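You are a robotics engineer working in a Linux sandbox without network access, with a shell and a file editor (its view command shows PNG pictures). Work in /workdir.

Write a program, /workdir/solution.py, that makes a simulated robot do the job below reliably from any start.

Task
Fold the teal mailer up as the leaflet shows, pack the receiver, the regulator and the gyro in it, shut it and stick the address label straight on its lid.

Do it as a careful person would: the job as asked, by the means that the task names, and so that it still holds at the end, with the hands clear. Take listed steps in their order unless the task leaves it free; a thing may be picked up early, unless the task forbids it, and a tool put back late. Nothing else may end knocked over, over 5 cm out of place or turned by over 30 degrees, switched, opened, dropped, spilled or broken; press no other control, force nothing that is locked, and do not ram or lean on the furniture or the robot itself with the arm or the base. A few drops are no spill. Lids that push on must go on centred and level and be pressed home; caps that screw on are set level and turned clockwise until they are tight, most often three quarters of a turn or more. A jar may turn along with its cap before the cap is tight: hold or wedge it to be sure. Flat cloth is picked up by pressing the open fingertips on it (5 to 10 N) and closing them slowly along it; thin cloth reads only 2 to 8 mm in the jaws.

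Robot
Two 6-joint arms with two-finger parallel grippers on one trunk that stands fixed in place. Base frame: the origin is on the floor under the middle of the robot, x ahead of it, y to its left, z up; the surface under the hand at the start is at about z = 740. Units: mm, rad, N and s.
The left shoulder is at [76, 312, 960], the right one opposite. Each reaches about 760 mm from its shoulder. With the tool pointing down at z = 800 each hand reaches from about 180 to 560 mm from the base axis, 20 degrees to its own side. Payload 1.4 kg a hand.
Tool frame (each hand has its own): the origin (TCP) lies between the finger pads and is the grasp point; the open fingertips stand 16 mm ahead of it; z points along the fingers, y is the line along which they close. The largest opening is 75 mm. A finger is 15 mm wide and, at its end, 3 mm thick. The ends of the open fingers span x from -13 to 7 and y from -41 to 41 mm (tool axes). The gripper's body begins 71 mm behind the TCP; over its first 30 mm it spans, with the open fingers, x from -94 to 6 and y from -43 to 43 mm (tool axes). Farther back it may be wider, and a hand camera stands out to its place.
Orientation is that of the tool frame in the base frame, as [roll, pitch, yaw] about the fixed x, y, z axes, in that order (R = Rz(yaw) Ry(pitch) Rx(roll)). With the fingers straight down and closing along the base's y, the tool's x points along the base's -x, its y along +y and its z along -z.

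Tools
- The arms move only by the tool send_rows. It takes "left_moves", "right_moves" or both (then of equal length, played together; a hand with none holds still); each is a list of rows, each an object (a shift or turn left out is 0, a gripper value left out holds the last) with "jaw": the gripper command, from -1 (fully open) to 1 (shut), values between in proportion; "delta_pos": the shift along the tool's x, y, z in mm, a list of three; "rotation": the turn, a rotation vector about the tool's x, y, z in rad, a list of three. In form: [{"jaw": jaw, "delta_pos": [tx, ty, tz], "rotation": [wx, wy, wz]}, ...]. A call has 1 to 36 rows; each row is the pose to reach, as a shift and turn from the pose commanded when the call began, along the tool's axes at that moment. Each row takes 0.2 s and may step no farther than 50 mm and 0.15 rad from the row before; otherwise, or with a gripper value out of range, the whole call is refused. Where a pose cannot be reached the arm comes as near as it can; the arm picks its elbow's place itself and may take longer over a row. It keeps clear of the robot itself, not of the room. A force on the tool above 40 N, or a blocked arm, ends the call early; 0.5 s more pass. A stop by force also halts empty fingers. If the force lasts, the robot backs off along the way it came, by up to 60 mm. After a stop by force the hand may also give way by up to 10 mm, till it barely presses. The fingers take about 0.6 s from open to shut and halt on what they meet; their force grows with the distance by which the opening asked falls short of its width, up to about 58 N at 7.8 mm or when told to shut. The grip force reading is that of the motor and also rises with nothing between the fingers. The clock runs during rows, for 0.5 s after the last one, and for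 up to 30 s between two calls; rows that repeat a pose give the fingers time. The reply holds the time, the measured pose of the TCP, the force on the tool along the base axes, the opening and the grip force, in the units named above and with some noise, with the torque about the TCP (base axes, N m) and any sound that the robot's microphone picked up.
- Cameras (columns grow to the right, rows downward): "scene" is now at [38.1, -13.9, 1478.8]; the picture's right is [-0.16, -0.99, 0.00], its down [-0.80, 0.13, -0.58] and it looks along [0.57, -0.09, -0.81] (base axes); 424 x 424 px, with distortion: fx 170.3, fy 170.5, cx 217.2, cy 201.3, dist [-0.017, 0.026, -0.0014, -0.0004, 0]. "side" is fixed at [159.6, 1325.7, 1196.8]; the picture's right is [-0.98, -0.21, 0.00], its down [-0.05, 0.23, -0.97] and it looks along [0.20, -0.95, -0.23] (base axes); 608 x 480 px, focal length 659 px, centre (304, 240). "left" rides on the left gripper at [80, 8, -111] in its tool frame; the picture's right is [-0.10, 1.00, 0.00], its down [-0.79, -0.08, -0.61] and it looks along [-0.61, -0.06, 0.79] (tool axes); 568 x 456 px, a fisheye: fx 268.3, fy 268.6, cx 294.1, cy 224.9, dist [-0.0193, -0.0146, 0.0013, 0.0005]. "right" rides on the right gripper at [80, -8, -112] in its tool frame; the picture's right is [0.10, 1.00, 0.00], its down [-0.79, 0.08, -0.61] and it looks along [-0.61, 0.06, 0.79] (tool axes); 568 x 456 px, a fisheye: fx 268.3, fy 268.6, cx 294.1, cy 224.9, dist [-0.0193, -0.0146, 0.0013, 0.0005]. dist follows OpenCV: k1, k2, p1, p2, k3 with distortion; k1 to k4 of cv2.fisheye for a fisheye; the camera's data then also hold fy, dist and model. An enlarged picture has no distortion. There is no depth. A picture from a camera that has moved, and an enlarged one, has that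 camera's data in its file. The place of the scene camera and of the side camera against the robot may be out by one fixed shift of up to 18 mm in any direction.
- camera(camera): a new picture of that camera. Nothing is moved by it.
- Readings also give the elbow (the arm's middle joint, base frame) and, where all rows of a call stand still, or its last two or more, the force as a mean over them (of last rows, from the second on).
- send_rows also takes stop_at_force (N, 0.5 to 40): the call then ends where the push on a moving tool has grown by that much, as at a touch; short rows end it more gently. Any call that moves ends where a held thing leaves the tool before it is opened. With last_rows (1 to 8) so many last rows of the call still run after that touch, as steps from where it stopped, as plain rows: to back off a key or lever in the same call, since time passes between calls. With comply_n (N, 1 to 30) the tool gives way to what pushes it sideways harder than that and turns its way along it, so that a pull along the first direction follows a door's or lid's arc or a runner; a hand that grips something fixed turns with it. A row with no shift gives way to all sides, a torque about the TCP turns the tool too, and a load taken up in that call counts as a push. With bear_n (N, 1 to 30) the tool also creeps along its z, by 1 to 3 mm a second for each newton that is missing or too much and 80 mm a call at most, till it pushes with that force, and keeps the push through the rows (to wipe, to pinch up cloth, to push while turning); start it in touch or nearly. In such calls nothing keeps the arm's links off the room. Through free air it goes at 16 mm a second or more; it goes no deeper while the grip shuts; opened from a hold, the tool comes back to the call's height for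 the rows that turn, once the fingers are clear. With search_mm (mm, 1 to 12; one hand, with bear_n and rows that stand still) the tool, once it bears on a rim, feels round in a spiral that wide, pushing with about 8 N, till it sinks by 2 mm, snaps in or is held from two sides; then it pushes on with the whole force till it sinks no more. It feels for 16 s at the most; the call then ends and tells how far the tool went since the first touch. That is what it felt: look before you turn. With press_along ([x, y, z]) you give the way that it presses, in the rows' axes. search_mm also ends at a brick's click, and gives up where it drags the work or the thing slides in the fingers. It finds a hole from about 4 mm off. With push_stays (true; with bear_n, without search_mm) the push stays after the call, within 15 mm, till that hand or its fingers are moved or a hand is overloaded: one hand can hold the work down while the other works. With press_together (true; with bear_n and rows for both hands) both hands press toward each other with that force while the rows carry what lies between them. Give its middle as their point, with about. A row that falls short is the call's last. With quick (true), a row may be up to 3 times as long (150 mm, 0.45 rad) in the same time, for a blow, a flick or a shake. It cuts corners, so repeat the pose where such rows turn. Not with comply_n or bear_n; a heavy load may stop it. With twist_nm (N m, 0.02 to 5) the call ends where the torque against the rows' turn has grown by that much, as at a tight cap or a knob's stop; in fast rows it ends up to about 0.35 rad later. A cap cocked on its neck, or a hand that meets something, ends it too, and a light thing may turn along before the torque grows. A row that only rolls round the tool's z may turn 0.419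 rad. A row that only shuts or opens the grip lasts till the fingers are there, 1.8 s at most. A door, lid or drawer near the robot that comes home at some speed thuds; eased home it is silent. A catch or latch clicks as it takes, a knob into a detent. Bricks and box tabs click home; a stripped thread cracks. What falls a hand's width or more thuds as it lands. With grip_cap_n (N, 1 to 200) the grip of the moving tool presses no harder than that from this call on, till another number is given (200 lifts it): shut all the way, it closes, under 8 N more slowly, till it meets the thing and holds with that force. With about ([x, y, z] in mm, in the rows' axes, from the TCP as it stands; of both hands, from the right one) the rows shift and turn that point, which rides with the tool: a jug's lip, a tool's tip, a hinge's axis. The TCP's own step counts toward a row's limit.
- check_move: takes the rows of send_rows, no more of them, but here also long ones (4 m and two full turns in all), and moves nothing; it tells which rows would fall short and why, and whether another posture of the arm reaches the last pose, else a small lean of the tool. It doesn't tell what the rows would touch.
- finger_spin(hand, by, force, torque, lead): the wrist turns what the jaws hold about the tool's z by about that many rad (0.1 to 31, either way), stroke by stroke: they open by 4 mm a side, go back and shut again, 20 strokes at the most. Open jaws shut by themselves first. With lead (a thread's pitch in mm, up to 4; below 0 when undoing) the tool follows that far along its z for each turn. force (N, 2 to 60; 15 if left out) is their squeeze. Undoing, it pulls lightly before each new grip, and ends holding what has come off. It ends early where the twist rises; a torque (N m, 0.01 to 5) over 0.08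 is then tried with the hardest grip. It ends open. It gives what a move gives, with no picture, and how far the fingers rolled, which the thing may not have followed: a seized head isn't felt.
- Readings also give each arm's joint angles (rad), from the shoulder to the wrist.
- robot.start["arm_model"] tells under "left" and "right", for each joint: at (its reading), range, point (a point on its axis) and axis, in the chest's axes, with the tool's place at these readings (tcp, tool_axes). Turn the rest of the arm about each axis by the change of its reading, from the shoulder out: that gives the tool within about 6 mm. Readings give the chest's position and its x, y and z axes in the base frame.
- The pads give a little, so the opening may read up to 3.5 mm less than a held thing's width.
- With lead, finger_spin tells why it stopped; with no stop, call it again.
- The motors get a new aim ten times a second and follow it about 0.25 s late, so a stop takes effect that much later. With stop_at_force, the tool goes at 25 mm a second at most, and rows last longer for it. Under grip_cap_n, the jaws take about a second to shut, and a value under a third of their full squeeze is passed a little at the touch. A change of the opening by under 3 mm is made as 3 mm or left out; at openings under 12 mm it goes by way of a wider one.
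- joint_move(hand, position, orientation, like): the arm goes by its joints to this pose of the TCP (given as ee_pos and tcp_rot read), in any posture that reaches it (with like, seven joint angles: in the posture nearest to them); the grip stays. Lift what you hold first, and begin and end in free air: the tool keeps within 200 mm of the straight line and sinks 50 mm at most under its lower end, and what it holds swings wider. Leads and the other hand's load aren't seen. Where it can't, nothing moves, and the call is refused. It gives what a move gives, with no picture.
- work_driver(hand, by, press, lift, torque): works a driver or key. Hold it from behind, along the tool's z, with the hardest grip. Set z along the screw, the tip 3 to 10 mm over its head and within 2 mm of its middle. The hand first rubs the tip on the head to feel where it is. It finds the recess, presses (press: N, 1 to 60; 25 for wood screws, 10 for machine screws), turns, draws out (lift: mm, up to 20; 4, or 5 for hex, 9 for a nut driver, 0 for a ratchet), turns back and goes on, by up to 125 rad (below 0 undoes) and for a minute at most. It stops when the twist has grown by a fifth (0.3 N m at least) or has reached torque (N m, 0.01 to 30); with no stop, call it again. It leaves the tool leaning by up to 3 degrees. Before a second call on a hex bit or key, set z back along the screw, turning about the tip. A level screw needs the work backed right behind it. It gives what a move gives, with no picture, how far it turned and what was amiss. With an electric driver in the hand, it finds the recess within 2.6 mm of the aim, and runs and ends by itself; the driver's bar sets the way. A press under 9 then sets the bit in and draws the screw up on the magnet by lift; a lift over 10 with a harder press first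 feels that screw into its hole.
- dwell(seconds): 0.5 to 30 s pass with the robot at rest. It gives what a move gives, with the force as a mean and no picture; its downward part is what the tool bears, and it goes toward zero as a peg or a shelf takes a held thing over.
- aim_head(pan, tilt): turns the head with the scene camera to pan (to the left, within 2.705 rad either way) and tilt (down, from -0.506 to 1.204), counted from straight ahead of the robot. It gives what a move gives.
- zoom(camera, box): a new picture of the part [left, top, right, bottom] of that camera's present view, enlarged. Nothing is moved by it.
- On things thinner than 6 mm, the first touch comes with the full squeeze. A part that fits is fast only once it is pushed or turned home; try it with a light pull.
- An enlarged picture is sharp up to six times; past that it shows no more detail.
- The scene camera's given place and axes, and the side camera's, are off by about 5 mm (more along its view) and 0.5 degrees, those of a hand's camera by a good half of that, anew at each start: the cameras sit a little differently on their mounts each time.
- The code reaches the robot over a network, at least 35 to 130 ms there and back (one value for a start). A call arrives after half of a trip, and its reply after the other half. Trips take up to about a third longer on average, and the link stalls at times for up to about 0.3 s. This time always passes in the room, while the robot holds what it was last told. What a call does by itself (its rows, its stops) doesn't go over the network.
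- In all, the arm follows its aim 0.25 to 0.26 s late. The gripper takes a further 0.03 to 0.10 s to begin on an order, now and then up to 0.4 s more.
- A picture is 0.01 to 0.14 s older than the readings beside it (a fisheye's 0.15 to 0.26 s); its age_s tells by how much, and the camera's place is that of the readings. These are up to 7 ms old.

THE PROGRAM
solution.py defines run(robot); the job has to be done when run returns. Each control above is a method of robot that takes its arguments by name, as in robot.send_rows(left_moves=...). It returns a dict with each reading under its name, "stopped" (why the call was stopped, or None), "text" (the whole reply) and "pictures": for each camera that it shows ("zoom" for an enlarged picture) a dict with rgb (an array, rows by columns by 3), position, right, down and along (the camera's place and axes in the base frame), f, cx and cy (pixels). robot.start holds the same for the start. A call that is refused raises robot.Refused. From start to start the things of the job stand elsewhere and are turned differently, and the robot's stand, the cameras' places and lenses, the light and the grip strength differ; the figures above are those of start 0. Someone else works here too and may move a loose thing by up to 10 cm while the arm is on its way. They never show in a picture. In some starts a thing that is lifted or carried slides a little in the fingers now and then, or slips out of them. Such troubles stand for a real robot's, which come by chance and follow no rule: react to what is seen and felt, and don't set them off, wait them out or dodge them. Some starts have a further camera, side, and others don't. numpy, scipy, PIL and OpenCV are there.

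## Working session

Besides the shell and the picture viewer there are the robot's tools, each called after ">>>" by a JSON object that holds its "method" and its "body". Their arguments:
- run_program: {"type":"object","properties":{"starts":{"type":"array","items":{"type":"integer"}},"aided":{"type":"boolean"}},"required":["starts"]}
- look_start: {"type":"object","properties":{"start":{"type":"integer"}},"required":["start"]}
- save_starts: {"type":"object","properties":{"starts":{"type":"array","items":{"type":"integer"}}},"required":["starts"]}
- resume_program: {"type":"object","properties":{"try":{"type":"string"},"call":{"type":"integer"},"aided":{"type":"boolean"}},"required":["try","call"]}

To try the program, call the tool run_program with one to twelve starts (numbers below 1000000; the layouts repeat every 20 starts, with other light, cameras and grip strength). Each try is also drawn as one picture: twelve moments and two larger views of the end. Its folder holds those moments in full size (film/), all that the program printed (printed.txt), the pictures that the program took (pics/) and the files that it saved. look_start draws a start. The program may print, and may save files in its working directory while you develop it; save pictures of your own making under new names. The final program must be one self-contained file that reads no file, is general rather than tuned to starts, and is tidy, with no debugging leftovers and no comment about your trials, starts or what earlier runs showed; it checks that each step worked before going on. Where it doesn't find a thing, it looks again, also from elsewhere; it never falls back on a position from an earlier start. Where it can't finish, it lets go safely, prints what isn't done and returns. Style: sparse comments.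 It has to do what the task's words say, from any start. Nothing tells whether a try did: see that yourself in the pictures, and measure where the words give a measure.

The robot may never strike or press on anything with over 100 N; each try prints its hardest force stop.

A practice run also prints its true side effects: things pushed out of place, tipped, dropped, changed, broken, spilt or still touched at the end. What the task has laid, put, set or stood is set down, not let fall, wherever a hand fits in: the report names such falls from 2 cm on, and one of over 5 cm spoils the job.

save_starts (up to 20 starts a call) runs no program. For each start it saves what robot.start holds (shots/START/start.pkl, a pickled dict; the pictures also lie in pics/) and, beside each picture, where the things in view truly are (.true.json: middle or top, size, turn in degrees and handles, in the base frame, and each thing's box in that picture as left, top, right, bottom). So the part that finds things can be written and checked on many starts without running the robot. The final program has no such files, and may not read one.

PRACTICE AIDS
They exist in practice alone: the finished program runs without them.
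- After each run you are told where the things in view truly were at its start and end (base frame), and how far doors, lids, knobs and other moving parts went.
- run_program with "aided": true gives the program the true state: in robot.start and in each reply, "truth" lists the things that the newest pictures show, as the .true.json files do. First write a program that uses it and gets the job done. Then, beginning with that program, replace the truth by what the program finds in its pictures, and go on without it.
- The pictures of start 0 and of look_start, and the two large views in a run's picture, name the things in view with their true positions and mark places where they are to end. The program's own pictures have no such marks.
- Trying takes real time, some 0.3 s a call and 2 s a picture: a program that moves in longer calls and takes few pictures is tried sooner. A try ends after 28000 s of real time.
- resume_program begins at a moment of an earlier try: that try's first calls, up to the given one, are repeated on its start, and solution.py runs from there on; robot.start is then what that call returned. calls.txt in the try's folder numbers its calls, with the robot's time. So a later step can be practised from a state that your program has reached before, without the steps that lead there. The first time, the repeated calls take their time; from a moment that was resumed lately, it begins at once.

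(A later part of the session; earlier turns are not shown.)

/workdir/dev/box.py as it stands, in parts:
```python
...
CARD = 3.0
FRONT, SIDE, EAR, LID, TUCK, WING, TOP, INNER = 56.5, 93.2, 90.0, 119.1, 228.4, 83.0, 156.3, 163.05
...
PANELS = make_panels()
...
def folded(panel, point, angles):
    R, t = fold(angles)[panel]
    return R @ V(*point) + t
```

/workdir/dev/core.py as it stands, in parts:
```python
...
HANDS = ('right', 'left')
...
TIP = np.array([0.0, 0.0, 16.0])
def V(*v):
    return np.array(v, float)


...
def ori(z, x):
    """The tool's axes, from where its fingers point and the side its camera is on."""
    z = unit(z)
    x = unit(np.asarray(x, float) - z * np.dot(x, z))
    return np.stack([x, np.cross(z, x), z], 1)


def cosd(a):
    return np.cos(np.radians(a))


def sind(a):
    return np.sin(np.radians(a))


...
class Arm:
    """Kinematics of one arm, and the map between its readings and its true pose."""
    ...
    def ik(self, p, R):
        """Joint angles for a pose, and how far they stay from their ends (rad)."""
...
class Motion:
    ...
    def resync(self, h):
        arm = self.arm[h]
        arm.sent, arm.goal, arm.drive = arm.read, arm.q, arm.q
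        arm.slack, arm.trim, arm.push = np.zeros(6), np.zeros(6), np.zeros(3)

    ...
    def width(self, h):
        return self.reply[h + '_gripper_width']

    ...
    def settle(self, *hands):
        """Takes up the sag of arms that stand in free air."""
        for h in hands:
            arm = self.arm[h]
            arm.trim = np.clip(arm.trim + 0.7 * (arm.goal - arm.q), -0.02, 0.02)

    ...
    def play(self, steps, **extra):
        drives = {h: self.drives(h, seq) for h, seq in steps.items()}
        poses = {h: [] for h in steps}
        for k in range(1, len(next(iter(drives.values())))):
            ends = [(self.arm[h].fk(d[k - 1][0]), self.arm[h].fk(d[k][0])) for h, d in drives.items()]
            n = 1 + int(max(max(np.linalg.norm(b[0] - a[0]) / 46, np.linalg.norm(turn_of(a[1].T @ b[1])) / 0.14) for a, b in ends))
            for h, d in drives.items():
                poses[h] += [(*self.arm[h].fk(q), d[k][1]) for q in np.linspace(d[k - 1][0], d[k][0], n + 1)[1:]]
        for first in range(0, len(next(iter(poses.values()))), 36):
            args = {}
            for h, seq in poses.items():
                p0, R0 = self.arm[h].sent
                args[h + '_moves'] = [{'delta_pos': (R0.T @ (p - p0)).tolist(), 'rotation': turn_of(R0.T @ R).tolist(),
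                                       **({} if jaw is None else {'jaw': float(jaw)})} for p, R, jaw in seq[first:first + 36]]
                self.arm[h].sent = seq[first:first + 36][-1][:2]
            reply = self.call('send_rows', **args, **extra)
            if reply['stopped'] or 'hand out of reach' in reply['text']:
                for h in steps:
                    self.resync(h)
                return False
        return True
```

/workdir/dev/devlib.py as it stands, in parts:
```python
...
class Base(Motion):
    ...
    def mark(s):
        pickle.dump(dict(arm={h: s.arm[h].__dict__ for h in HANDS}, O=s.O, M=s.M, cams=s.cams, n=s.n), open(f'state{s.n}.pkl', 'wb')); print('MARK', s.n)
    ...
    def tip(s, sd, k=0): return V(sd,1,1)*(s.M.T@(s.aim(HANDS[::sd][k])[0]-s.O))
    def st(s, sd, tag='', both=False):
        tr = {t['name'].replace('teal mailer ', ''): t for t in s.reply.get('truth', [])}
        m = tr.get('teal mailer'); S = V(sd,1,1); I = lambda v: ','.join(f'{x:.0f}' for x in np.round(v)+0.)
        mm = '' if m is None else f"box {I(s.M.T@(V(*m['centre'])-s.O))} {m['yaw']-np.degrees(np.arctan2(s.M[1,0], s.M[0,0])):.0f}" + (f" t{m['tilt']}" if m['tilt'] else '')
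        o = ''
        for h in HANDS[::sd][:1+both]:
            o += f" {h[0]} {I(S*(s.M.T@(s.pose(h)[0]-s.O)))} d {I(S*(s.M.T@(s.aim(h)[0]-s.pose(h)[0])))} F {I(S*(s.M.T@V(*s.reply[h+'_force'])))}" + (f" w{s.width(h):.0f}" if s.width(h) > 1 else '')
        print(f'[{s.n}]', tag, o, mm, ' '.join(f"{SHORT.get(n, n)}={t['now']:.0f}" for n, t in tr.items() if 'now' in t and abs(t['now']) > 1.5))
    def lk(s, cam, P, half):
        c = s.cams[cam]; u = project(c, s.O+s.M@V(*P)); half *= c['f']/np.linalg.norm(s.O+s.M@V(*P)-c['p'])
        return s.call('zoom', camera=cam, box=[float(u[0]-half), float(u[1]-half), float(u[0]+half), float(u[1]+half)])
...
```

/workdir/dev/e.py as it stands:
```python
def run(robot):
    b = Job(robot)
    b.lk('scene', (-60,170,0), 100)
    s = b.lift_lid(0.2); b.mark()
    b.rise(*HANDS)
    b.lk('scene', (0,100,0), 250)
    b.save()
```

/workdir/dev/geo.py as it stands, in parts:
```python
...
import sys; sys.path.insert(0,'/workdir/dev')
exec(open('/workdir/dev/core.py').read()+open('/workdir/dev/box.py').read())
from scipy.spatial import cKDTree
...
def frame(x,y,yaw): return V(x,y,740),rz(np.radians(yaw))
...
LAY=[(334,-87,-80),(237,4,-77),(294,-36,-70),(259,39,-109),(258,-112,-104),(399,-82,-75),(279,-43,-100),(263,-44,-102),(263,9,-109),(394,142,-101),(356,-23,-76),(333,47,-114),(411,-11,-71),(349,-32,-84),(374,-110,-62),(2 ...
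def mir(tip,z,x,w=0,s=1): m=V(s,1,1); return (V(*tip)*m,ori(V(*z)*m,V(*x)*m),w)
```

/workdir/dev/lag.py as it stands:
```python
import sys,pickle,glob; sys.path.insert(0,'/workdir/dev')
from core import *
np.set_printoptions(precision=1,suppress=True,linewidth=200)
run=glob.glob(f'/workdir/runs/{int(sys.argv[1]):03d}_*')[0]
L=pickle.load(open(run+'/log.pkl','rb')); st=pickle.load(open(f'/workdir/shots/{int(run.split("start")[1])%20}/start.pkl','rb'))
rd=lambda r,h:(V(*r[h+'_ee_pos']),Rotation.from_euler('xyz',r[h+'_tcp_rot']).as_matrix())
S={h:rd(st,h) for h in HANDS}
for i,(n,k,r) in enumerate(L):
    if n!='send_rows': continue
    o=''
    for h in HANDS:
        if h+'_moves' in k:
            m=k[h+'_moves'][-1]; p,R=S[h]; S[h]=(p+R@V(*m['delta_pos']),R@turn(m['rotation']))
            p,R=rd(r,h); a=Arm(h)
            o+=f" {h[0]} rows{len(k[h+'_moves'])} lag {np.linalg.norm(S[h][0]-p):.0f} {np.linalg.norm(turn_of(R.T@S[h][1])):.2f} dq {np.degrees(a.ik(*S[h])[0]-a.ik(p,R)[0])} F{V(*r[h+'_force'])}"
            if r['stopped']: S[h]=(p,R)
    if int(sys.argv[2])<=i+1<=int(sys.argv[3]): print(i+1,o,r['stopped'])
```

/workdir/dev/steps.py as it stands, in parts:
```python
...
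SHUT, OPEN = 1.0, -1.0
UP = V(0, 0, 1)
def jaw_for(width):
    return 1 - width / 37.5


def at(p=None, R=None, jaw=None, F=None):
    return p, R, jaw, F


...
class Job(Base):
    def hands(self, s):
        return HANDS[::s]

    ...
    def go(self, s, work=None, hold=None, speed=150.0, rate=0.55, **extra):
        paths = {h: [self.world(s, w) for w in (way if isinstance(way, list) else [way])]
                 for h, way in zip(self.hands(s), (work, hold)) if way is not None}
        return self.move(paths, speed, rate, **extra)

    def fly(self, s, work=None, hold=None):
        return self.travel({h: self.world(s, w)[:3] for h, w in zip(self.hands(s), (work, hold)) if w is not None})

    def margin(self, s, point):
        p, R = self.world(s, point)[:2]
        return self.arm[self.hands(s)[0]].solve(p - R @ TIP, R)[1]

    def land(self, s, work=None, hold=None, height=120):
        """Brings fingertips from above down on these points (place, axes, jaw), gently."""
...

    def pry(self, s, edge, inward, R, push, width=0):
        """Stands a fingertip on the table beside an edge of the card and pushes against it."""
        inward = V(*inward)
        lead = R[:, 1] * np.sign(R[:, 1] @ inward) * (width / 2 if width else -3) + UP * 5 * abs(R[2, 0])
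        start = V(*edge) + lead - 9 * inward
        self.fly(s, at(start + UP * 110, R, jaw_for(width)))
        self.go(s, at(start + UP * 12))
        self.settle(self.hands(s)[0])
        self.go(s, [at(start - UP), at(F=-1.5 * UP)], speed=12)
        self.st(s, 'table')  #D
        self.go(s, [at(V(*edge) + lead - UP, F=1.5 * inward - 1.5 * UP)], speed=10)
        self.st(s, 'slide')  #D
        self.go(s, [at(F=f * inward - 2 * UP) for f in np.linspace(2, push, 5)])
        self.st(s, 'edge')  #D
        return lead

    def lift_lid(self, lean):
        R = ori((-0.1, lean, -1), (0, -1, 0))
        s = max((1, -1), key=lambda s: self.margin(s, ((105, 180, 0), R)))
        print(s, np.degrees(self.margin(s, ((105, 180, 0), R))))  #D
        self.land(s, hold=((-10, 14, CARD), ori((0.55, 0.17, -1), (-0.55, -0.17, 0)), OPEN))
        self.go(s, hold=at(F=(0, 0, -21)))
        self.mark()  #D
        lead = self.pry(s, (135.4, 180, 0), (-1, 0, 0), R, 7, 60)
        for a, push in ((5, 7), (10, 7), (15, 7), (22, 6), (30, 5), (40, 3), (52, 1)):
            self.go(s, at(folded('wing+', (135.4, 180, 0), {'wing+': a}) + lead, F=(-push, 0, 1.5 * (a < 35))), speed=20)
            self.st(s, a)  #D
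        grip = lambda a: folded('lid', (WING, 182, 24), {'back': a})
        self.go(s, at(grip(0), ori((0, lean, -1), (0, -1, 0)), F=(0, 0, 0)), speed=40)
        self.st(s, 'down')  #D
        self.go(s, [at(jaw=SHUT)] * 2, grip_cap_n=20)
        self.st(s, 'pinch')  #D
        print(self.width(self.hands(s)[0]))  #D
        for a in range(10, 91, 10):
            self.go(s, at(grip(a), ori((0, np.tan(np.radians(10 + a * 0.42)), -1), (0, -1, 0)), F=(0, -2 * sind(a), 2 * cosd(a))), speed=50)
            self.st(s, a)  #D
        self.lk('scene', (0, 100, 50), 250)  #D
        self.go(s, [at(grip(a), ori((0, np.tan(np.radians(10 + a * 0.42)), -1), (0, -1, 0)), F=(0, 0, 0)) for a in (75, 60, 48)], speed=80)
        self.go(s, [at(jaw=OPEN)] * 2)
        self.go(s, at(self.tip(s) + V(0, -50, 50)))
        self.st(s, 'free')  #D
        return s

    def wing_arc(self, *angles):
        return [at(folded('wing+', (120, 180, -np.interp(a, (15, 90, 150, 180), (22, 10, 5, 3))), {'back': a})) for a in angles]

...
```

```bash
cd /workdir && python3 dev/lag.py 26 6 22 | cut -c1-220; python3 - <<'E'
import pickle,numpy as np
np.set_printoptions(precision=1,suppress=True,linewidth=200)
L=pickle.load(open('runs/026_start12/log.pkl','rb'))
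for i,(n,k,r) in enumerate(L[5:22],6):
    if 'left_ee_pos' in r: print(i,r['clock'],r['left_ee_pos'],np.degrees(r['left_joint angles']),len(k['left_moves']) if 'left_moves' in k else 0)
E
```

```text
6  l rows16 lag 5 0.01 dq [-0.4  1.5 -2.2  1.1  0.1 -0.1] F[ 2.9 -0.2  0.1] None
7  l rows4 lag 8 0.02 dq [-0.3  1.3 -0.9  0.8  0.1 -0.1] F[0.4 0.3 0.3] None
8  l rows7 lag 13 0.01 dq [-0.3  1.2  0.7 -1.2  0.  -0.4] F[-4.   1.1  2. ] None
9  l rows5 lag 13 0.03 dq [ 0.5  1.2 -0.6 -1.9 -1.4  0.4] F[-0.6  1.1  2. ] None
10  l rows5 lag 44 0.15 dq [ 1.7 -0.1 -1.8 -5.  -4.4  1.4] F[-2.7  5.8  0.6] None
11  l rows2 lag 51 0.16 dq [ 1.6 -1.6 -1.6 -4.6 -4.7  1.5] F[-1.4  4.8 -1.5] None
12  l rows2 lag 50 0.16 dq [ 1.6 -1.7 -1.5 -4.6 -4.6  1.5] F[-2.2  4.4 -0.6] None
13  l rows2 lag 51 0.16 dq [ 1.6 -2.  -1.3 -4.7 -4.4  1.6] F[-1.4  5.3 -2.4] None
14  l rows2 lag 44 0.13 dq [ 1.4 -1.3 -2.3 -3.4 -2.9  1.4] F[-1.   2.7 -2.5] None
15  l rows2 lag 9 0.03 dq [ 0.  -0.6 -0.1 -0.7 -0.9  0.4] F[ 2.1 -1.2  0. ] None
16  l rows3 lag 5 0.02 dq [-0.   1.1 -1.1  0.8  0.4  0.3] F[ 1.1 -0.8  0. ] None
17  l rows3 lag 5 0.01 dq [ 0.1  0.8 -0.6  0.3  0.2  0.2] F[-3.6  1.5  0.2] None
18  l rows3 lag 7 0.02 dq [ 0.   1.8 -4.7  1.7  0.4  0.2] F[-0.4 -0.4  1.3] None
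19  l rows2 lag 4 0.00 dq [-0.1  1.3 -1.7  0.5  0.2 -0. ] F[-0.3  0.3  0.5] None
20  l rows3 lag 10 0.03 dq [0.2 0.6 0.8 0.2 0.3 0.2] F[ 1.7 -0.8  0.4] None
21  l rows3 lag 10 0.03 dq [ 0.3 -0.8 -0.4 -0.3  0.5  0.4] F[ 4.  -0.6 -1.5] None
22  l rows3 lag 14 0.04 dq [ 0.2 -0.6 -1.2 -0.1  0.5  0.4] F[ 0.4 -0.1 -1.7] None
6 14.2 [539.3, 153.5, 866.8] [14.7 58.1  0.  43.2 68.8 91.4 32.4] 16
7 15.6 [538.4, 154.8, 769.0] [14.7 62.1  0.  57.9 50.2 91.5 32.5] 4
8 17.6 [536.2, 157.4, 757.1] [14.4 64.3  0.  56.4 51.1 91.5 32.3] 7
9 19.2 [538.3, 151.2, 757.7] [14.9 65.7  0.  53.6 52.8 91.  32.7] 5
10 20.8 [541.4, 143.1, 758.7] [15.3 65.4  0.  54.  51.1 89.9 33. ] 5
11 21.8 [543.7, 141.3, 765.2] [15.4 65.2  0.  52.9 52.  89.7 32.9] 2
12 22.8 [544.2, 140.4, 769.5] [15.4 64.9  0.  52.5 52.7 89.6 32.9] 2
13 23.8 [544.5, 139.7, 772.9] [15.5 64.9  0.  51.6 53.6 89.6 32.9] 2
14 24.8 [544.3, 139.9, 779.4] [15.5 64.3  0.  51.4 54.5 89.7 33. ] 2
15 25.8 [558.1, 119.3, 795.6] [16.8 64.6  0.  47.5 54.3 88.4 34. ] 2
16 27.0 [555.4, 123.7, 798.2] [16.6 64.9  0.  46.  56.7 89.1 34.1] 3
17 28.1 [552.6, 128.9, 802.4] [16.7 66.9  0.  41.  62.  90.9 34.5] 3
18 29.4 [530.2, 136.2, 755.3] [18.4 82.3  0.  21.  76.7 96.2 35.2] 3
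19 33.1 [535.3, 133.7, 763.2] [18.5 82.9  0.  17.8 78.  96.4 35.5] 2
20 34.4 [555.2, 124.5, 820.6] [19.3 67.2  0.  36.  66.2 98.1 35.8] 3
21 35.6 [533.9, 124.8, 821.0] [ 20.9  58.8   0.   52.   58.8 100.7  36.6] 3
22 36.8 [516.5, 120.7, 834.4] [ 23.   50.7   0.   64.3  52.5 103.7  37.8] 3
```

```bash
cd /workdir/dev && cat > t8.py <<'E'
from geo import *
AR={1:Arm('right'),-1:Arm('left')}
def mg(F,s,tip,z,x):
    O,M=F; t,R,w=mir(tip,z,x,0,s); q,m=AR[s].ik(O+M@t-M@R@TIP,M@R); return np.degrees(min(q[2]-.3,3*m))
OPT={'b':[((108,216,0),(-.1,-.04,-1),(.94,-.34,0))],'r':[((108,178,0),(-.1,.15,-1),(0,-1,0)),((83,182,24),(0,.45,-1),(0,-1,0))],'a3':[((84,240,0),(-.1,.1,-1),(1,0,0))],'w3':[((142,178,0),(-.1,.1,-1),(1,0,0))]}
for i,L in enumerate(LAY+[(411,0,-90),(411,100,-90),(380,0,-90)]):
    o=f'{i:2d} {L}'.ljust(22)
    for n,P in OPT.items():
        best=None
        for pull in (0,20,40,60):
          for dy in (0,-30,30):
            for t in range(-40,41,5):
                F=frame(L[0]-pull,L[1]+dy,L[2]+t); c=pull+abs(dy)+2.4*abs(t)
                if abs(L[2]+t+90)>48 or best and c>=best[0]: continue
                if max(min(mg(F,s,*p) for p in P) for s in (1,-1))>=38: best=(c,pull,dy,t)
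        o+=f' | {n} '+str(best and best[1:]).ljust(15)
    print(o)
E
python3 t8.py
```

```text
 0 (334, -87, -80)     | b (0, 0, 15)      | r (0, 0, 0)       | a3 (20, 0, -5)     | w3 (0, 0, 0)      
 1 (237, 4, -77)       | b (0, 0, 0)       | r (0, 0, 0)       | a3 (0, 0, 0)       | w3 (0, 0, 0)      
 2 (294, -36, -70)     | b (0, 0, 0)       | r (0, 0, 0)       | a3 (0, 0, 0)       | w3 (0, 0, 0)      
 3 (259, 39, -109)     | b (0, 0, 0)       | r (0, 0, 0)       | a3 (0, 0, 0)       | w3 (0, 0, 0)      
 4 (258, -112, -104)   | b (0, 0, 0)       | r (0, 0, 0)       | a3 (0, 0, 0)       | w3 (0, 0, 0)      
 5 (399, -82, -75)     | b (0, 0, 25)      | r (0, 0, 10)      | a3 (0, 0, 25)      | w3 (0, 0, 5)      
 6 (279, -43, -100)    | b (0, 0, 0)       | r (0, 0, 0)       | a3 (0, 0, 0)       | w3 (0, 0, 0)      
 7 (263, -44, -102)    | b (0, 0, 0)       | r (0, 0, 0)       | a3 (0, 0, 0)       | w3 (0, 0, 0)      
 8 (263, 9, -109)      | b (0, 0, 0)       | r (0, 0, 0)       | a3 (0, 0, 0)       | w3 (0, 0, 0)      
 9 (394, 142, -101)    | b (0, 0, -35)     | r (20, 0, 10)     | a3 (0, 0, -35)     | w3 (0, 0, 5)      
10 (356, -23, -76)     | b (0, 0, 10)      | r (0, 0, 0)       | a3 (0, 0, 10)      | w3 (0, 0, 0)      
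11 (333, 47, -114)     | b (0, 0, 0)       | r (0, 0, 0)       | a3 (0, 0, 0)       | w3 (0, 0, 0)      
12 (411, -11, -71)     | b (0, 0, 20)      | r (0, 0, 0)       | a3 (0, 0, 20)      | w3 (0, 0, 0)      
13 (349, -32, -84)     | b (0, 0, 20)      | r (0, 0, 0)       | a3 (0, 0, 20)      | w3 (0, 0, 0)      
14 (374, -110, -62)    | b (0, 0, 10)      | r (0, 0, 0)       | a3 (0, 0, 10)      | w3 (0, 0, 0)      
15 (257, -3, -98)      | b (0, 0, 0)       | r (0, 0, 0)       | a3 (0, 0, 0)       | w3 (0, 0, 0)      
16 (277, -100, -113)   | b (0, 0, 0)       | r (0, 0, 0)       | a3 (0, 0, 0)       | w3 (0, 0, 0)      
17 (348, -40, -73)     | b (0, 0, 10)      | r (0, 0, 0)       | a3 (0, 0, 10)      | w3 (0, 0, 0)      
18 (311, -14, -72)     | b (0, 0, 0)       | r (0, 0, 0)       | a3 (0, 0, 0)       | w3 (0, 0, 0)      
19 (281, 49, -76)      | b (0, 0, 0)       | r (0, 0, 0)       | a3 (0, 0, 0)       | w3 (0, 0, 0)      
20 (411, 0, -90)       | b (0, 0, -40)     | r (0, 0, -20)     | a3 (0, 0, -40)     | w3 (20, 0, -5)    
21 (411, 100, -90)     | b (0, 0, 35)      | r (0, 0, 15)      | a3 (20, 0, 25)     | w3 (0, 0, 5)      
22 (380, 0, -90)       | b (0, 0, -30)     | r (0, 0, -10)     | a3 (0, 0, -30)     | w3 (0, 0, -5)     
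```

```bash
cd /workdir && python3 - <<'E'
s=open('dev/steps.py').read()
a=s.index('    def lift_lid('); b=s.index('    def wing_arc(')
s=s[:a]+'''    def lift_lid(self):
        R = ori((-0.1, 0.15, -1), (0, -1, 0))
        H = ori((0.5, 0.25, -1), (-0.5, -0.25, 0))
        s = max((1, -1), key=lambda s: self.margin(s, ((105, 180, 0), R)))
        print(s, np.degrees(self.margin(s, ((105, 180, 0), R))))  #D
        self.land(s, hold=((-40, 100, CARD), H, OPEN))
        self.go(s, hold=at(F=(0, 0, -18)))
        self.mark()  #D
        lead = self.pry(s, (135.4, 181, 0), (-1, 0, 0), R, 11, 60)
        edge = lambda a: folded('wing+', (135.4, 181, 0), {'wing+': a}) + lead
        for a, push in ((7, 11), (15, 11), (25, 11), (35, 9), (43, 6)):
            self.go(s, at(edge(a), F=(-push, 0, 1.5 * (a < 20))), speed=20)
            self.st(s, a)  #D
        grip = lambda a, F=0: at(folded('lid', (WING, 184, 24), {'back': a}), ori((0, np.tan(np.radians(22 + a * 0.26)), -1), (0, -1, 0)),
                                 F=(0, -F * sind(a), F * cosd(a)))
        self.go(s, at(V(110, 181, 28) + lead, F=(-2, 0, 0)), speed=25)
        self.st(s, 'in')  #D
        self.go(s, grip(0), speed=40)
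        self.st(s, 'down')  #D
        self.go(s, [at(jaw=SHUT)] * 2, grip_cap_n=20)
        self.st(s, 'pinch')  #D
        print(self.width(self.hands(s)[0]))  #D
        self.go(s, hold=[at(F=(0, 0, 0)), at((-40, 100, 25)), at((-10, 10, 25)), at((-10, 10, 12))])
        self.go(s, hold=[at((-10, 10, 3)), at(F=(0, 0, -15))], speed=15)
        self.mark()  #D
        for a in range(10, 91, 10):
            self.go(s, grip(a, 2), speed=50)
            self.st(s, a)  #D
        self.lk('scene', (0, 100, 50), 250)  #D
        self.go(s, [grip(a) for a in (75, 60, 48)], speed=80)
        self.go(s, [at(jaw=OPEN)] * 2)
        self.go(s, at(self.tip(s) + V(0, -50, 50)))
        self.st(s, 'free')  #D
        return s

'''+s[b:]
open('dev/steps.py','w').write(s)
E
sed -i 's/lift_lid(0.2)/lift_lid()/' dev/e.py; ./mk dev/e.py
```

```text
(no output)
```

>>> {"method": "run_program", "body": {"starts": [12], "aided": true}}

```text
start 12: the program ran to its end; ended at 58 s after 35 calls; force stops 1, the hardest at 40 N; side effects: none; picture: runs/027_start12/film.png
truly, at the start (base frame, mm): teal mailer middle [411.0, -11.0, 741.0], turned -71.0 degrees; receiver middle [618.0, 360.0, 752.0], turned -156.0 degrees; teal mailer inside top [415.0, -10.0, 743.0], turned -71.0 degrees; regulator middle [584.0, 427.0, 753.0], turned -149.0 degrees; gyro middle [652.0, 294.0, 752.0], turned -147.0 degrees; address label middle [442.0, -373.0, 815.0], turned -59.0 degrees; sunscreen middle [365.0, 585.0, 781.0], turned -100.0 degrees; stopwatch middle [364.0, 666.0, 748.0], turned -75.0 degrees; label feeder middle [483.0, -348.0, 777.0], turned -59.0 degrees; field tray middle [495.0, 630.0, 755.0], turned 0.0 degrees; teal mailer right front ear middle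 [365.0, -147.0, 741.0], turned to -0.0 degrees (shut 90.0, open 0.0); teal mailer right inner wall middle [473.0, -195.0, 741.0], turned to 0.0 degrees (shut 90.0, open 0.0); teal mailer right wall top middle [462.0, -163.0, 741.0], turned to 0.0 degrees (shut 90.0, open 0.0); teal mailer right outer wall middle [451.0, -129.0, 741.0], turned to -0.0 degrees (shut 90.0, open 0.0); teal mailer front wall middle [328.0, -39.0, 741.0], turned to 0.0 degrees (shut 90.0, open 0.0)
truly, at the end (base frame, mm): teal mailer middle [409.0, -21.0, 742.0], turned -82.0 degrees; receiver middle [618.0, 360.0, 752.0], turned -156.0 degrees; teal mailer inside top [413.0, -21.0, 743.0], turned -82.0 degrees; regulator middle [584.0, 427.0, 753.0], turned -149.0 degrees; gyro middle [652.0, 294.0, 752.0], turned -147.0 degrees; address label middle [442.0, -373.0, 815.0], turned -59.0 degrees; teal mailer back wall middle [496.0, -9.0, 741.0], turned to 0.0 degrees (shut 90.0, open 0.0); teal mailer front wall middle [322.0, -33.0, 742.0], turned to -0.0 degrees (shut 90.0, open 0.0); teal mailer left outer wall middle [392.0, 103.0, 742.0], turned to 0.0 degrees (shut 90.0, open 0.0); teal mailer left back ear middle [479.0, 105.0, 742.0], turned to 0.0 degrees (shut 90.0, open 0.0); teal mailer right outer wall middle [426.0, -145.0, 742.0], turned to 0.1 degrees (shut 90.0, open 0.0); teal mailer right back ear middle [511.0, -123.0, 742.0], turned to 0.1 degrees (shut 90.0, open 0.0); teal mailer lid middle [582.0, 3.0, 742.0], turned to 0.2 degrees (shut 90.0, open 0.0); teal mailer left front ear middle [307.0, 81.0, 742.0], turned to 0.0 degrees (shut 90.0, open 0.0); teal mailer left wall top middle [387.0, 137.0, 742.0], turned to 0.0 degrees (shut 90.0, open 0.0); teal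 mailer right front ear middle [339.0, -147.0, 742.0], turned to 0.1 degrees (shut 90.0, open 0.0)
truly, parts that move: teal mailer right front ear turns from 90 (shut) to 0 (open) degrees: -0 at the start, -0 to 0.1 on the way, 0.1 at the end; teal mailer right inner wall turns from 90 (shut) to 0 (open) degrees: 0 at the start, 0 to 0 on the way, -0 at the end; teal mailer right wall top turns from 90 (shut) to 0 (open) degrees: 0 at the start, 0 to 0 on the way, -0 at the end; teal mailer right outer wall turns from 90 (shut) to 0 (open) degrees: -0 at the start, -0 to 0.1 on the way, 0.1 at the end; teal mailer front wall turns from 90 (shut) to 0 (open) degrees: 0 at the start, 0 to 0 on the way, -0 at the end; teal mailer back wall turns from 90 (shut) to 0 (open) degrees: -0 at the start, -0 to -0 on the way, 0 at the end; teal mailer right back ear turns from 90 (shut) to 0 (open) degrees: 0 at the start, 0 to 0.1 on the way, 0.1 at the end; teal mailer lid turns from 90 (shut) to 0 (open) degrees: -0 at the start, -0 to 0.2 on the way, 0.2 at the end
-1 29.826106485235968
MARK 5
[7]  ! stopped in row 4 (left hand): the force on the tool passed its limit at 40 N (the readings are from after the stop); the commanded pose is now the measured one
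[8] table  l 113,185,3 d 2,-4,-1 F 1,-3,1 w60 box -1,0,1 0 
[9] slide  l 101,186,4 d 4,-5,-1 F 3,-2,1 w60 box -1,0,2 -1 
[10] edge  l 29,186,26 d 76,-5,-24 F -2,3,-1 w60 box 10,-5,2 -11 
[11] 7  l 25,188,47 d 80,-7,-37 F 3,-3,0 w60 box 10,-5,1 -11 
[12] 15  l 24,187,52 d 80,-6,-34 F -1,1,0 w60 box 10,-5,1 -11 
[13] 25  l 24,187,57 d 78,-6,-31 F 0,0,0 w60 box 10,-5,1 -11 
[14] 35  l 34,185,55 d 63,-4,-21 F 2,-3,0 w60 box 9,-5,1 -11 
[15] 43  l 53,186,53 d 39,-5,-13 F 2,-3,0 w60 box 9,-5,1 -11 
[16] in  l 77,173,23 d 4,7,9 F 2,-3,1 w60 box 9,-5,1 -11 
[17] down  l 76,194,35 d 7,-10,-11 F 2,0,0 w60 box 9,-5,1 -11 
[18] pinch  l 79,192,37 d 4,-8,-13 F 0,-1,0 box 9,-5,1 -11 
0.0
MARK 20
[21] 10  l 77,187,59 d 6,-9,-13 F -1,3,0 box 9,-5,2 -11 
[22] 20  l 77,174,77 d 6,-6,-11 F -1,2,0 box 9,-5,2 -11 
[23] 30  l 77,160,93 d 6,-4,-8 F -2,2,0 box 9,-5,2 -11 
[24] 40  l 78,140,108 d 5,0,-7 F -2,2,0 box 9,-5,2 -11 
[25] 50  l 79,121,120 d 4,1,-6 F -1,1,0 box 9,-5,2 -11 
[26] 60  l 78,99,128 d 5,1,-4 F -2,3,-1 box 9,-5,2 -11 
[27] 70  l 79,77,131 d 4,2,-2 F -4,2,0 box 9,-5,2 -11 
[28] 80  l 80,53,131 d 3,3,0 F -1,1,-1 box 9,-5,2 -11 
[29] 90  l 80,31,126 d 3,3,3 F -2,0,0 box 9,-5,2 -11 
[33] free  l 81,79,166 d 2,-4,-5 F 0,0,0 w75 box 9,-5,2 -11 
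MARK 33
MARK 35
```

```bash
cd /workdir && cat > dev/lg.py <<'E'
import pickle,sys,glob,numpy as np
np.set_printoptions(precision=1,suppress=True,linewidth=200)
L=pickle.load(open(glob.glob(f'/workdir/runs/{int(sys.argv[1]):03d}_*')[0]+'/log.pkl','rb'))
for i,(n,k,r) in enumerate(L,1):
    if int(sys.argv[2])<=i<=int(sys.argv[3]) and 'left_ee_pos' in r: print(i,r['clock'],*[f"{h[0]}{len(k.get(h+'_moves',[]))} {r[h+'_ee_pos']} {np.degrees(r[h+'_joint angles'])[[1,3,4,5]]} F{r[h+'_force']}" for h in ('left','right')])
E
python3 dev/lg.py 27 5 10
```

```text
5 9.7 l0 [279.9, 570.4, 957.2] [23.  82.  74.4 90.5] F[0.0, -0.1, 0.2] r9 [513.5, -21.4, 756.0] [62.9 60.8 40.4 66.3] F[1.6, 0.3, 19.7]
6 13.5 l16 [535.5, 154.9, 870.0] [65.2 29.  79.7 88.9] F[-4.1, 1.2, -0.1] r0 [513.2, -21.5, 755.8] [62.9 60.8 40.4 66.2] F[1.3, 1.1, 18.5]
7 15.2 l4 [531.6, 155.0, 767.1] [65.3 52.3 56.4 89. ] F[-3.2, 0.9, -0.8] r0 [516.2, -17.4, 759.8] [62.7 60.6 39.8 65.3] F[0.3, 0.3, 0.8]
8 17.3 l8 [546.4, 157.7, 758.2] [70.6 43.9 59.1 89.1] F[-3.3, 0.1, 1.0] r0 [516.2, -17.6, 759.8] [62.7 60.6 39.8 65.4] F[0.9, -0.4, 0.2]
9 18.9 l5 [550.6, 147.7, 758.9] [72.6 39.6 60.9 88.7] F[-3.1, 2.5, 0.9] r0 [516.2, -17.9, 759.8] [62.7 60.6 39.9 65.5] F[0.8, 0.2, 0.7]
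10 21.4 l9 [572.9, 83.0, 778.0] [71.3 39.7 51.8 81.2] F[3.1, -1.2, -0.6] r0 [516.5, -24.1, 760.1] [62.5 60.6 40.7 66.5] F[-0.3, -1.6, 1.1]
```

```bash
cd /workdir && python3 - <<'E'
s=open('dev/core.py').read()
s=s.replace("""                for h in steps:
                    self.resync(h)
                return False""","""                for h in HANDS if reply['stopped'] else steps:
                    self.resync(h)
                return False""")
open('dev/core.py','w').write(s)
s=open('dev/steps.py').read()
s=s.replace("at(start + UP * 110, R, jaw_for(width))","at(start + UP * 70, R, jaw_for(width))").replace("self.go(s, at(start + UP * 12))","self.go(s, at(start + UP * 12), speed=80)")
open('dev/steps.py','w').write(s)
E
./mk dev/e.py
```

```text
(no output)
```

>>> {"method": "run_program", "body": {"starts": [18], "aided": true}}

```text
start 18: the program ran to its end; ended at 57 s after 35 calls; force stops 0; side effects: none; picture: runs/028_start18/film.png
truly, at the start (base frame, mm): teal mailer middle [311.0, -14.0, 741.0], turned -72.0 degrees; receiver middle [422.0, 374.0, 752.0], turned -10.0 degrees; teal mailer inside top [315.0, -13.0, 743.0], turned -72.0 degrees; regulator middle [412.0, 300.0, 753.0], turned -3.0 degrees; gyro middle [432.0, 449.0, 752.0], turned -1.0 degrees; address label middle [358.0, -368.0, 815.0], turned -70.0 degrees; teal mailer front wall middle [227.0, -40.0, 741.0], turned to 0.0 degrees (shut 90.0, open 0.0); sunscreen middle [265.0, 585.0, 781.0], turned -100.0 degrees; teal mailer right front ear middle [263.0, -150.0, 741.0], turned to -0.0 degrees (shut 90.0, open 0.0); teal mailer right outer wall middle [349.0, -133.0, 741.0], turned to -0.0 degrees (shut 90.0, open 0.0); teal mailer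 right wall top middle [359.0, -166.0, 741.0], turned to 0.0 degrees (shut 90.0, open 0.0); teal mailer back wall middle [395.0, 13.0, 741.0], turned to -0.0 degrees (shut 90.0, open 0.0); teal mailer left front ear middle [194.0, 69.0, 741.0], turned to -0.0 degrees (shut 90.0, open 0.0); teal mailer right back ear middle [428.0, -97.0, 741.0], turned to 0.0 degrees (shut 90.0, open 0.0); teal mailer left outer wall middle [273.0, 105.0, 741.0], turned to -0.0 degrees (shut 90.0, open 0.0); teal mailer right inner wall middle [370.0, -199.0, 741.0], turned to 0.0 degrees (shut 90.0, open 0.0)
truly, at the end (base frame, mm): teal mailer middle [314.0, -15.0, 741.0], turned -75.0 degrees; receiver middle [422.0, 374.0, 752.0], turned -10.0 degrees; teal mailer inside top [318.0, -14.0, 743.0], turned -75.0 degrees; regulator middle [412.0, 300.0, 753.0], turned -3.0 degrees; gyro middle [432.0, 449.0, 752.0], turned -1.0 degrees; address label middle [358.0, -368.0, 815.0], turned -70.0 degrees; teal mailer back wall middle [399.0, 8.0, 742.0], turned to 0.0 degrees (shut 90.0, open 0.0); teal mailer front wall middle [229.0, -38.0, 742.0], turned to 0.0 degrees (shut 90.0, open 0.0); teal mailer right outer wall middle [347.0, -135.0, 742.0], turned to 0.1 degrees (shut 90.0, open 0.0); teal mailer right back ear middle [428.0, -103.0, 742.0], turned to 0.1 degrees (shut 90.0, open 0.0); teal mailer right front ear middle [261.0, -148.0, 742.0], turned to 0.0 degrees (shut 90.0, open 0.0); teal mailer left outer wall middle [282.0, 106.0, 742.0], turned to 0.0 degrees (shut 90.0, open 0.0); teal mailer right wall top middle [356.0, -169.0, 742.0], turned to -0.0 degrees (shut 90.0, open 0.0); teal mailer left back ear middle [368.0, 119.0, 742.0], turned to 0.0 degrees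 (shut 90.0, open 0.0); teal mailer left front ear middle [201.0, 74.0, 742.0], turned to 0.0 degrees (shut 90.0, open 0.0); teal mailer lid middle [483.0, 31.0, 742.0], turned to -0.0 degrees (shut 90.0, open 0.0)
truly, parts that move: teal mailer front wall turns from 90 (shut) to 0 (open) degrees: 0 at the start, 0 to 0 on the way, 0 at the end; teal mailer right front ear turns from 90 (shut) to 0 (open) degrees: -0 at the start, -0 to -0 on the way, 0 at the end; teal mailer right outer wall turns from 90 (shut) to 0 (open) degrees: -0 at the start, -0 to 0.1 on the way, 0.1 at the end; teal mailer right wall top turns from 90 (shut) to 0 (open) degrees: 0 at the start, 0 to 0 on the way, -0 at the end; teal mailer back wall turns from 90 (shut) to 0 (open) degrees: -0 at the start, -0 to 0.1 on the way, 0 at the end; teal mailer left front ear turns from 90 (shut) to 0 (open) degrees: -0 at the start, -0 to -0 on the way, 0 at the end; teal mailer right back ear turns from 90 (shut) to 0 (open) degrees: 0 at the start, 0 to 0.1 on the way, 0.1 at the end; teal mailer left outer wall turns from 90 (shut) to 0 (open) degrees: -0 at the start, -0 to -0 on the way, 0 at the end
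-1 59.006572288858955
MARK 5
[8] table  l 115,180,2 d 0,1,1 F 0,0,4 w60 box 0,0,2 0 
[9] slide  l 103,181,3 d 3,0,0 F 2,-1,2 w60 box 0,0,2 0 
[10] edge  l 93,186,6 d 13,-5,-3 F 7,1,0 w61 box 2,2,2 -2 
[11] 7  l 89,189,17 d 16,-8,-7 F 8,0,0 w61 box 2,3,2 -3 Lw=13
[12] 15  l 86,189,27 d 18,-8,-9 F 8,-1,0 w61 box 2,3,2 -3 Lw=23
[13] 25  l 80,188,38 d 21,-7,-12 F 7,0,2 w61 box 2,3,2 -3 Lw=37
[14] 35  l 73,188,48 d 24,-7,-14 F 4,0,2 w60 box 2,3,2 -3 Lw=50
[15] 43  l 61,190,54 d 32,-9,-14 F 3,-3,0 w60 box 2,3,2 -3 Lw=22
[16] in  l 67,185,37 d 13,-4,-5 F 3,-3,1 w60 box 2,3,2 -3 Lw=22
[17] down  l 82,185,25 d 1,-1,-1 F -2,2,0 w60 box 2,3,2 -3 Lw=22
[18] pinch  l 83,184,24 d 0,0,0 F 0,0,0 box 2,3,2 -3 Lw=22
0.0
MARK 20
[21] 10  l 79,181,51 d 4,-3,-5 F 0,1,-1 box 2,3,1 -3 Lw=22
[22] 20  l 80,169,70 d 3,-1,-4 F -1,1,-1 box 2,3,1 -3 Lw=22
[23] 30  l 82,154,88 d 1,1,-3 F -1,1,-1 box 2,3,1 -3 Lw=22
[24] 40  l 80,137,103 d 3,2,-2 F -2,2,1 box 2,3,1 -3 Lw=22
[25] 50  l 81,118,116 d 2,3,-2 F -1,1,0 box 2,3,1 -3 Lw=22
[26] 60  l 81,96,124 d 2,5,-1 F -1,1,-1 box 2,3,1 -3 Lw=22
[27] 70  l 83,73,128 d 0,6,1 F -2,2,-1 box 2,3,1 -3 
[28] 80  l 83,50,129 d 0,6,2 F -3,1,-1 box 2,3,1 -3 
[29] 90  l 82,28,128 d 1,6,1 F -1,0,0 box 2,3,1 -3 
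[33] free  l 81,75,164 d 2,0,-2 F 0,1,0 w75 box 2,3,1 -3 
MARK 33
MARK 35
```

```bash
cd /workdir && python3 - <<'E'
s=open('dev/steps.py').read()
a=s.index('    def pry('); b=s.index('    def wing_arc(')
s=s[:a]+'''    def pry(self, s, panel, edge, R, push, top):
        """Stands the shut fingertips beside a flap's edge, pushes toward its crease and rises till it stays up."""
        out = V(*PANELS[panel][2], 0)
        lead = 3 * out + UP * 5 * abs(R[2, 0])
        start = V(*edge) + lead + 9 * out
        self.fly(s, at(start + UP * 70, R, SHUT))
        self.go(s, at(start + UP * 12), speed=80)
        self.settle(self.hands(s)[0])
        self.go(s, [at(start - UP), at(F=-1.5 * UP)], speed=12)
        self.go(s, [at(V(*edge) + lead - UP, F=-1.5 * out - 1.5 * UP)], speed=10)
        self.st(s, 'slide')  #D
        self.go(s, [at(F=-f * out - 2 * UP) for f in np.linspace(2, push, 5)])
        self.st(s, 'edge')  #D
        for a in np.linspace(0, top, 8)[1:]:
            along = out * cosd(a + 5) + UP * sind(a + 5)
            self.go(s, at(folded(panel, edge, {panel: a}) + lead, F=-push * along + UP * 1.5 * (a < 20)), speed=25)
            self.st(s, round(a))  #D
        back = folded(panel, edge, {panel: top / 2}) + lead
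        self.go(s, [at(back, F=(0, 0, 0)), at(back + 25 * out + 10 * UP)], speed=60)
        self.st(s, 'free')  #D

    def lift_lid(self):
        R = ori((-0.08, 0.15, -1), (0, -1, 0))
        H = ori((0.45, 0.35, -1), (-0.45, -0.35, 0))
        s = max((1, -1), key=lambda s: self.margin(s, ((138, 181, 0), R)))
        print(s, np.degrees(self.margin(s, ((138, 181, 0), R))), np.degrees(self.margin(-s, ((40, 160, 0), H * V(-1, 1, 1)[:, None] * V(1, -1, 1)))))  #D
        self.land(s, hold=((-40, 160, CARD), H, OPEN), height=80)
        self.go(s, hold=at(F=(0, 0, -16)))
        self.mark()  #D
        self.pry(s, 'wing+', (135.4, 183, 0), R, 10, 55)
        grip = lambda a, F=0: at(folded('lid', (WING, 184, 24), {'back': a}), ori((0, np.tan(np.radians(22 + a * 0.26)), -1), (0, -1, 0)),
                                 F=(0, -F * sind(a), F * cosd(a)))
        L = ori((-1, 0.35, -1), (0, -1, 0))
        self.go(s, [at((150, 184, 45), L, jaw_for(40)), at((135, 184, 22))], speed=80)
        self.go(s, at((104, 184, 22)), speed=40)
        self.st(s, 'under')  #D
        self.go(s, grip(0), speed=40)
        self.st(s, 'down')  #D
        self.go(s, [at(jaw=SHUT)] * 2, grip_cap_n=20)
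        self.st(s, 'pinch')  #D
        print(self.width(self.hands(s)[0]))  #D
        self.go(s, hold=[at(F=(0, 0, 0)), at((-40, 160, 25)), at((-20, 10, 25)), at((-20, 10, 12))])
        self.go(s, hold=[at((-20, 10, 3)), at(F=(0, 0, -15))], speed=15)
        self.mark()  #D
        for a in range(15, 91, 15):
            self.go(s, [grip(a - 7, 2), grip(a, 2)], speed=50)
            self.st(s, a)  #D
        self.lk('scene', (0, 100, 50), 250)  #D
        self.go(s, [grip(a) for a in (75, 60, 48)], speed=80)
        self.go(s, [at(jaw=OPEN)] * 2)
        self.go(s, at(self.tip(s) + V(0, -50, 50)))
        self.st(s, 'free')  #D
        return s

'''+s[b:]
open('dev/steps.py','w').write(s)
E
./mk dev/e.py
```

```text
(no output)
```

>>> {"method": "run_program", "body": {"starts": [18], "aided": true}}

```text
start 18: the program ran to its end; ended at 59 s after 36 calls; force stops 0; side effects: none; picture: runs/029_start18/film.png
truly, at the start (base frame, mm): teal mailer middle [311.0, -14.0, 741.0], turned -72.0 degrees; receiver middle [422.0, 374.0, 752.0], turned -10.0 degrees; teal mailer inside top [315.0, -13.0, 743.0], turned -72.0 degrees; regulator middle [412.0, 300.0, 753.0], turned -3.0 degrees; gyro middle [432.0, 449.0, 752.0], turned -1.0 degrees; address label middle [358.0, -368.0, 815.0], turned -70.0 degrees; teal mailer front wall middle [227.0, -40.0, 741.0], turned to 0.0 degrees (shut 90.0, open 0.0); sunscreen middle [265.0, 585.0, 781.0], turned -100.0 degrees; teal mailer right front ear middle [263.0, -150.0, 741.0], turned to -0.0 degrees (shut 90.0, open 0.0); teal mailer right outer wall middle [349.0, -133.0, 741.0], turned to -0.0 degrees (shut 90.0, open 0.0); teal mailer right wall top middle [359.0, -166.0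, 741.0], turned to 0.0 degrees (shut 90.0, open 0.0); teal mailer back wall middle [395.0, 13.0, 741.0], turned to -0.0 degrees (shut 90.0, open 0.0); teal mailer left front ear middle [194.0, 69.0, 741.0], turned to -0.0 degrees (shut 90.0, open 0.0); teal mailer right back ear middle [428.0, -97.0, 741.0], turned to 0.0 degrees (shut 90.0, open 0.0); teal mailer left outer wall middle [273.0, 105.0, 741.0], turned to -0.0 degrees (shut 90.0, open 0.0); teal mailer right inner wall middle [370.0, -199.0, 741.0], turned to 0.0 degrees (shut 90.0, open 0.0)
truly, at the end (base frame, mm): teal mailer middle [311.0, -14.0, 741.0], turned -73.0 degrees; receiver middle [422.0, 374.0, 752.0], turned -10.0 degrees; teal mailer inside top [315.0, -13.0, 743.0], turned -73.0 degrees; regulator middle [412.0, 300.0, 753.0], turned -3.0 degrees; gyro middle [432.0, 449.0, 752.0], turned -1.0 degrees; address label middle [358.0, -368.0, 815.0], turned -70.0 degrees; teal mailer back wall middle [395.0, 12.0, 741.0], turned to -0.0 degrees (shut 90.0, open 0.0); teal mailer front wall middle [228.0, -40.0, 742.0], turned to 0.0 degrees (shut 90.0, open 0.0); teal mailer right outer wall middle [349.0, -133.0, 742.0], turned to 0.0 degrees (shut 90.0, open 0.0); teal mailer right back ear middle [428.0, -98.0, 742.0], turned to 0.1 degrees (shut 90.0, open 0.0); teal mailer right front ear middle [263.0, -150.0, 742.0], turned to 0.0 degrees (shut 90.0, open 0.0); teal mailer right wall top middle [359.0, -167.0, 742.0], turned to -0.0 degrees (shut 90.0, open 0.0); teal mailer left outer wall middle [274.0, 105.0, 742.0], turned to 0.0 degrees (shut 90.0, open 0.0); teal mailer left back ear middle [360.0, 122.0, 742.0], turned to 0.0 degrees (shut 90.0, open 0.0); teal mailer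 right inner wall middle [370.0, -199.0, 742.0], turned to -0.0 degrees (shut 90.0, open 0.0); teal mailer left front ear middle [194.0, 70.0, 742.0], turned to 0.0 degrees (shut 90.0, open 0.0)
truly, parts that move: teal mailer front wall turns from 90 (shut) to 0 (open) degrees: 0 at the start, 0 to 0 on the way, 0 at the end; teal mailer right front ear turns from 90 (shut) to 0 (open) degrees: -0 at the start, -0 to -0 on the way, 0 at the end; teal mailer right outer wall turns from 90 (shut) to 0 (open) degrees: -0 at the start, -0 to -0 on the way, 0 at the end; teal mailer right wall top turns from 90 (shut) to 0 (open) degrees: 0 at the start, 0 to 0 on the way, -0 at the end; teal mailer back wall turns from 90 (shut) to 0 (open) degrees: -0 at the start, -0 to -0 on the way, -0 at the end; teal mailer left front ear turns from 90 (shut) to 0 (open) degrees: -0 at the start, -0 to -0 on the way, 0 at the end; teal mailer right back ear turns from 90 (shut) to 0 (open) degrees: 0 at the start, 0 to 0.1 on the way, 0.1 at the end; teal mailer left outer wall turns from 90 (shut) to 0 (open) degrees: -0 at the start, -0 to -0 on the way, 0 at the end
-1 60.75173028292966 68.49343891820362
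MARK 5
[9] slide  l 135,184,0 d 4,-1,0 F 2,0,1 box 0,0,2 0 
[10] edge  l 131,185,1 d 7,-2,-1 F 7,1,-1 box 0,0,2 0 
[11] 8  l 131,185,7 d 7,-2,1 F 8,1,-2 box 0,0,2 -1 Lw=7
[12] 16  l 130,185,12 d 6,-2,3 F 7,1,-2 box 0,0,2 -1 Lw=12
[13] 24  l 130,184,13 d 4,-1,9 F 8,-1,0 box 0,0,2 -1 Lw=13
[14] 31  l 99,182,21 d 33,1,8 F 1,-1,0 box 0,0,2 -1 
[15] 39  l 95,182,25 d 33,1,9 F 1,1,-1 box 0,0,2 -1 
[16] 47  l 97,180,29 d 26,3,11 F 0,-1,0 box 0,0,2 -1 
[17] 55  l 100,177,30 d 17,6,14 F 2,-1,0 box 0,0,2 -1 
[18] free  l 159,183,34 d -1,0,1 F -1,0,-1 box 0,0,2 -1 
[20] under  l 105,185,22 d -1,-1,0 F 1,-1,1 w40 box 0,0,2 -1 
[21] down  l 83,184,24 d 0,0,0 F 2,-2,1 w40 box 0,0,2 -1 
[22] pinch  l 84,185,24 d -1,-1,0 F 1,-2,1 box 0,0,2 -1 
0.0
MARK 24
[25] 15  l 81,176,61 d 2,-3,-4 F -2,2,-1 box 0,0,1 -1 
[26] 30  l 83,155,88 d 0,0,-3 F 0,1,-1 box 0,0,1 -1 
[27] 45  l 82,128,108 d 1,3,0 F -3,1,0 box 0,0,1 -1 
[28] 60  l 84,95,123 d -1,5,0 F -1,1,0 box 0,0,1 -1 
[29] 75  l 83,62,129 d 0,6,1 F -1,2,0 box 0,0,1 -1 
[30] 90  l 83,28,126 d 0,6,3 F -1,1,-1 box 0,0,1 -1 
[34] free  l 83,75,162 d 0,0,-1 F 1,2,-3 w75 box 0,0,1 -1 
MARK 34
MARK 36
```

```bash
cd /workdir && python3 - <<'E'
s=open('dev/steps.py').read()
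a=s.index('    def pry('); b=s.index('    def lift_lid(')
s=s[:a]+'''    def pry(self, s, panel, edge, R, push, top):
        """Stands one finger pad against a flap's edge, pushes toward its crease and rises till it stays up."""
        out = V(*PANELS[panel][2], 0)
        lead = -30 * R[:, 1] * np.sign(R[:, 1] @ out) + UP * 5 * abs(R[2, 0])
        start = V(*edge) + lead + 9 * out
        self.fly(s, at(start + UP * 70, R, jaw_for(60)))
        self.go(s, at(start + UP * 12), speed=80)
        self.settle(self.hands(s)[0])
        self.go(s, [at(start - UP), at(F=-2 * UP)], speed=12)
        self.go(s, [at(V(*edge) + lead - UP, F=-1.5 * out - 2 * UP)], speed=10)
        self.st(s, 'slide')  #D
        brace = lambda f: at(F=0.5 * f * out - 18 * UP)
        ramp = np.linspace(2, push, 6)
        self.go(s, [at(F=-f * out - 3 * UP) for f in ramp], [brace(f) for f in ramp])
        self.st(s, 'edge')  #D
        for a in np.linspace(0, top, 8)[1:]:
            along = out * cosd(max(a - 8, 0)) + UP * sind(max(a - 8, 0))
            self.go(s, at(folded(panel, edge, {panel: a}) + lead, F=-push * along), speed=25)
            self.st(s, round(a))  #D
        back = folded(panel, edge, {panel: top / 2}) + lead
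        self.go(s, [at(back, F=(0, 0, 0)), at(back + 10 * out + 25 * UP)], brace(0), speed=60)
        self.st(s, 'free')  #D

'''+s[b:]
s=s.replace("R, 10, 55)","R, 12, 50)").replace("at(F=(0, 0, -16))","at(F=(0, 0, -18))").replace("R = ori((-0.08, 0.15, -1), (0, -1, 0))","R = ori((-0.09, 0.12, -1), (0, -1, 0))")
open('dev/steps.py','w').write(s)
E
./mk dev/e.py
```

```text
(no output)
```

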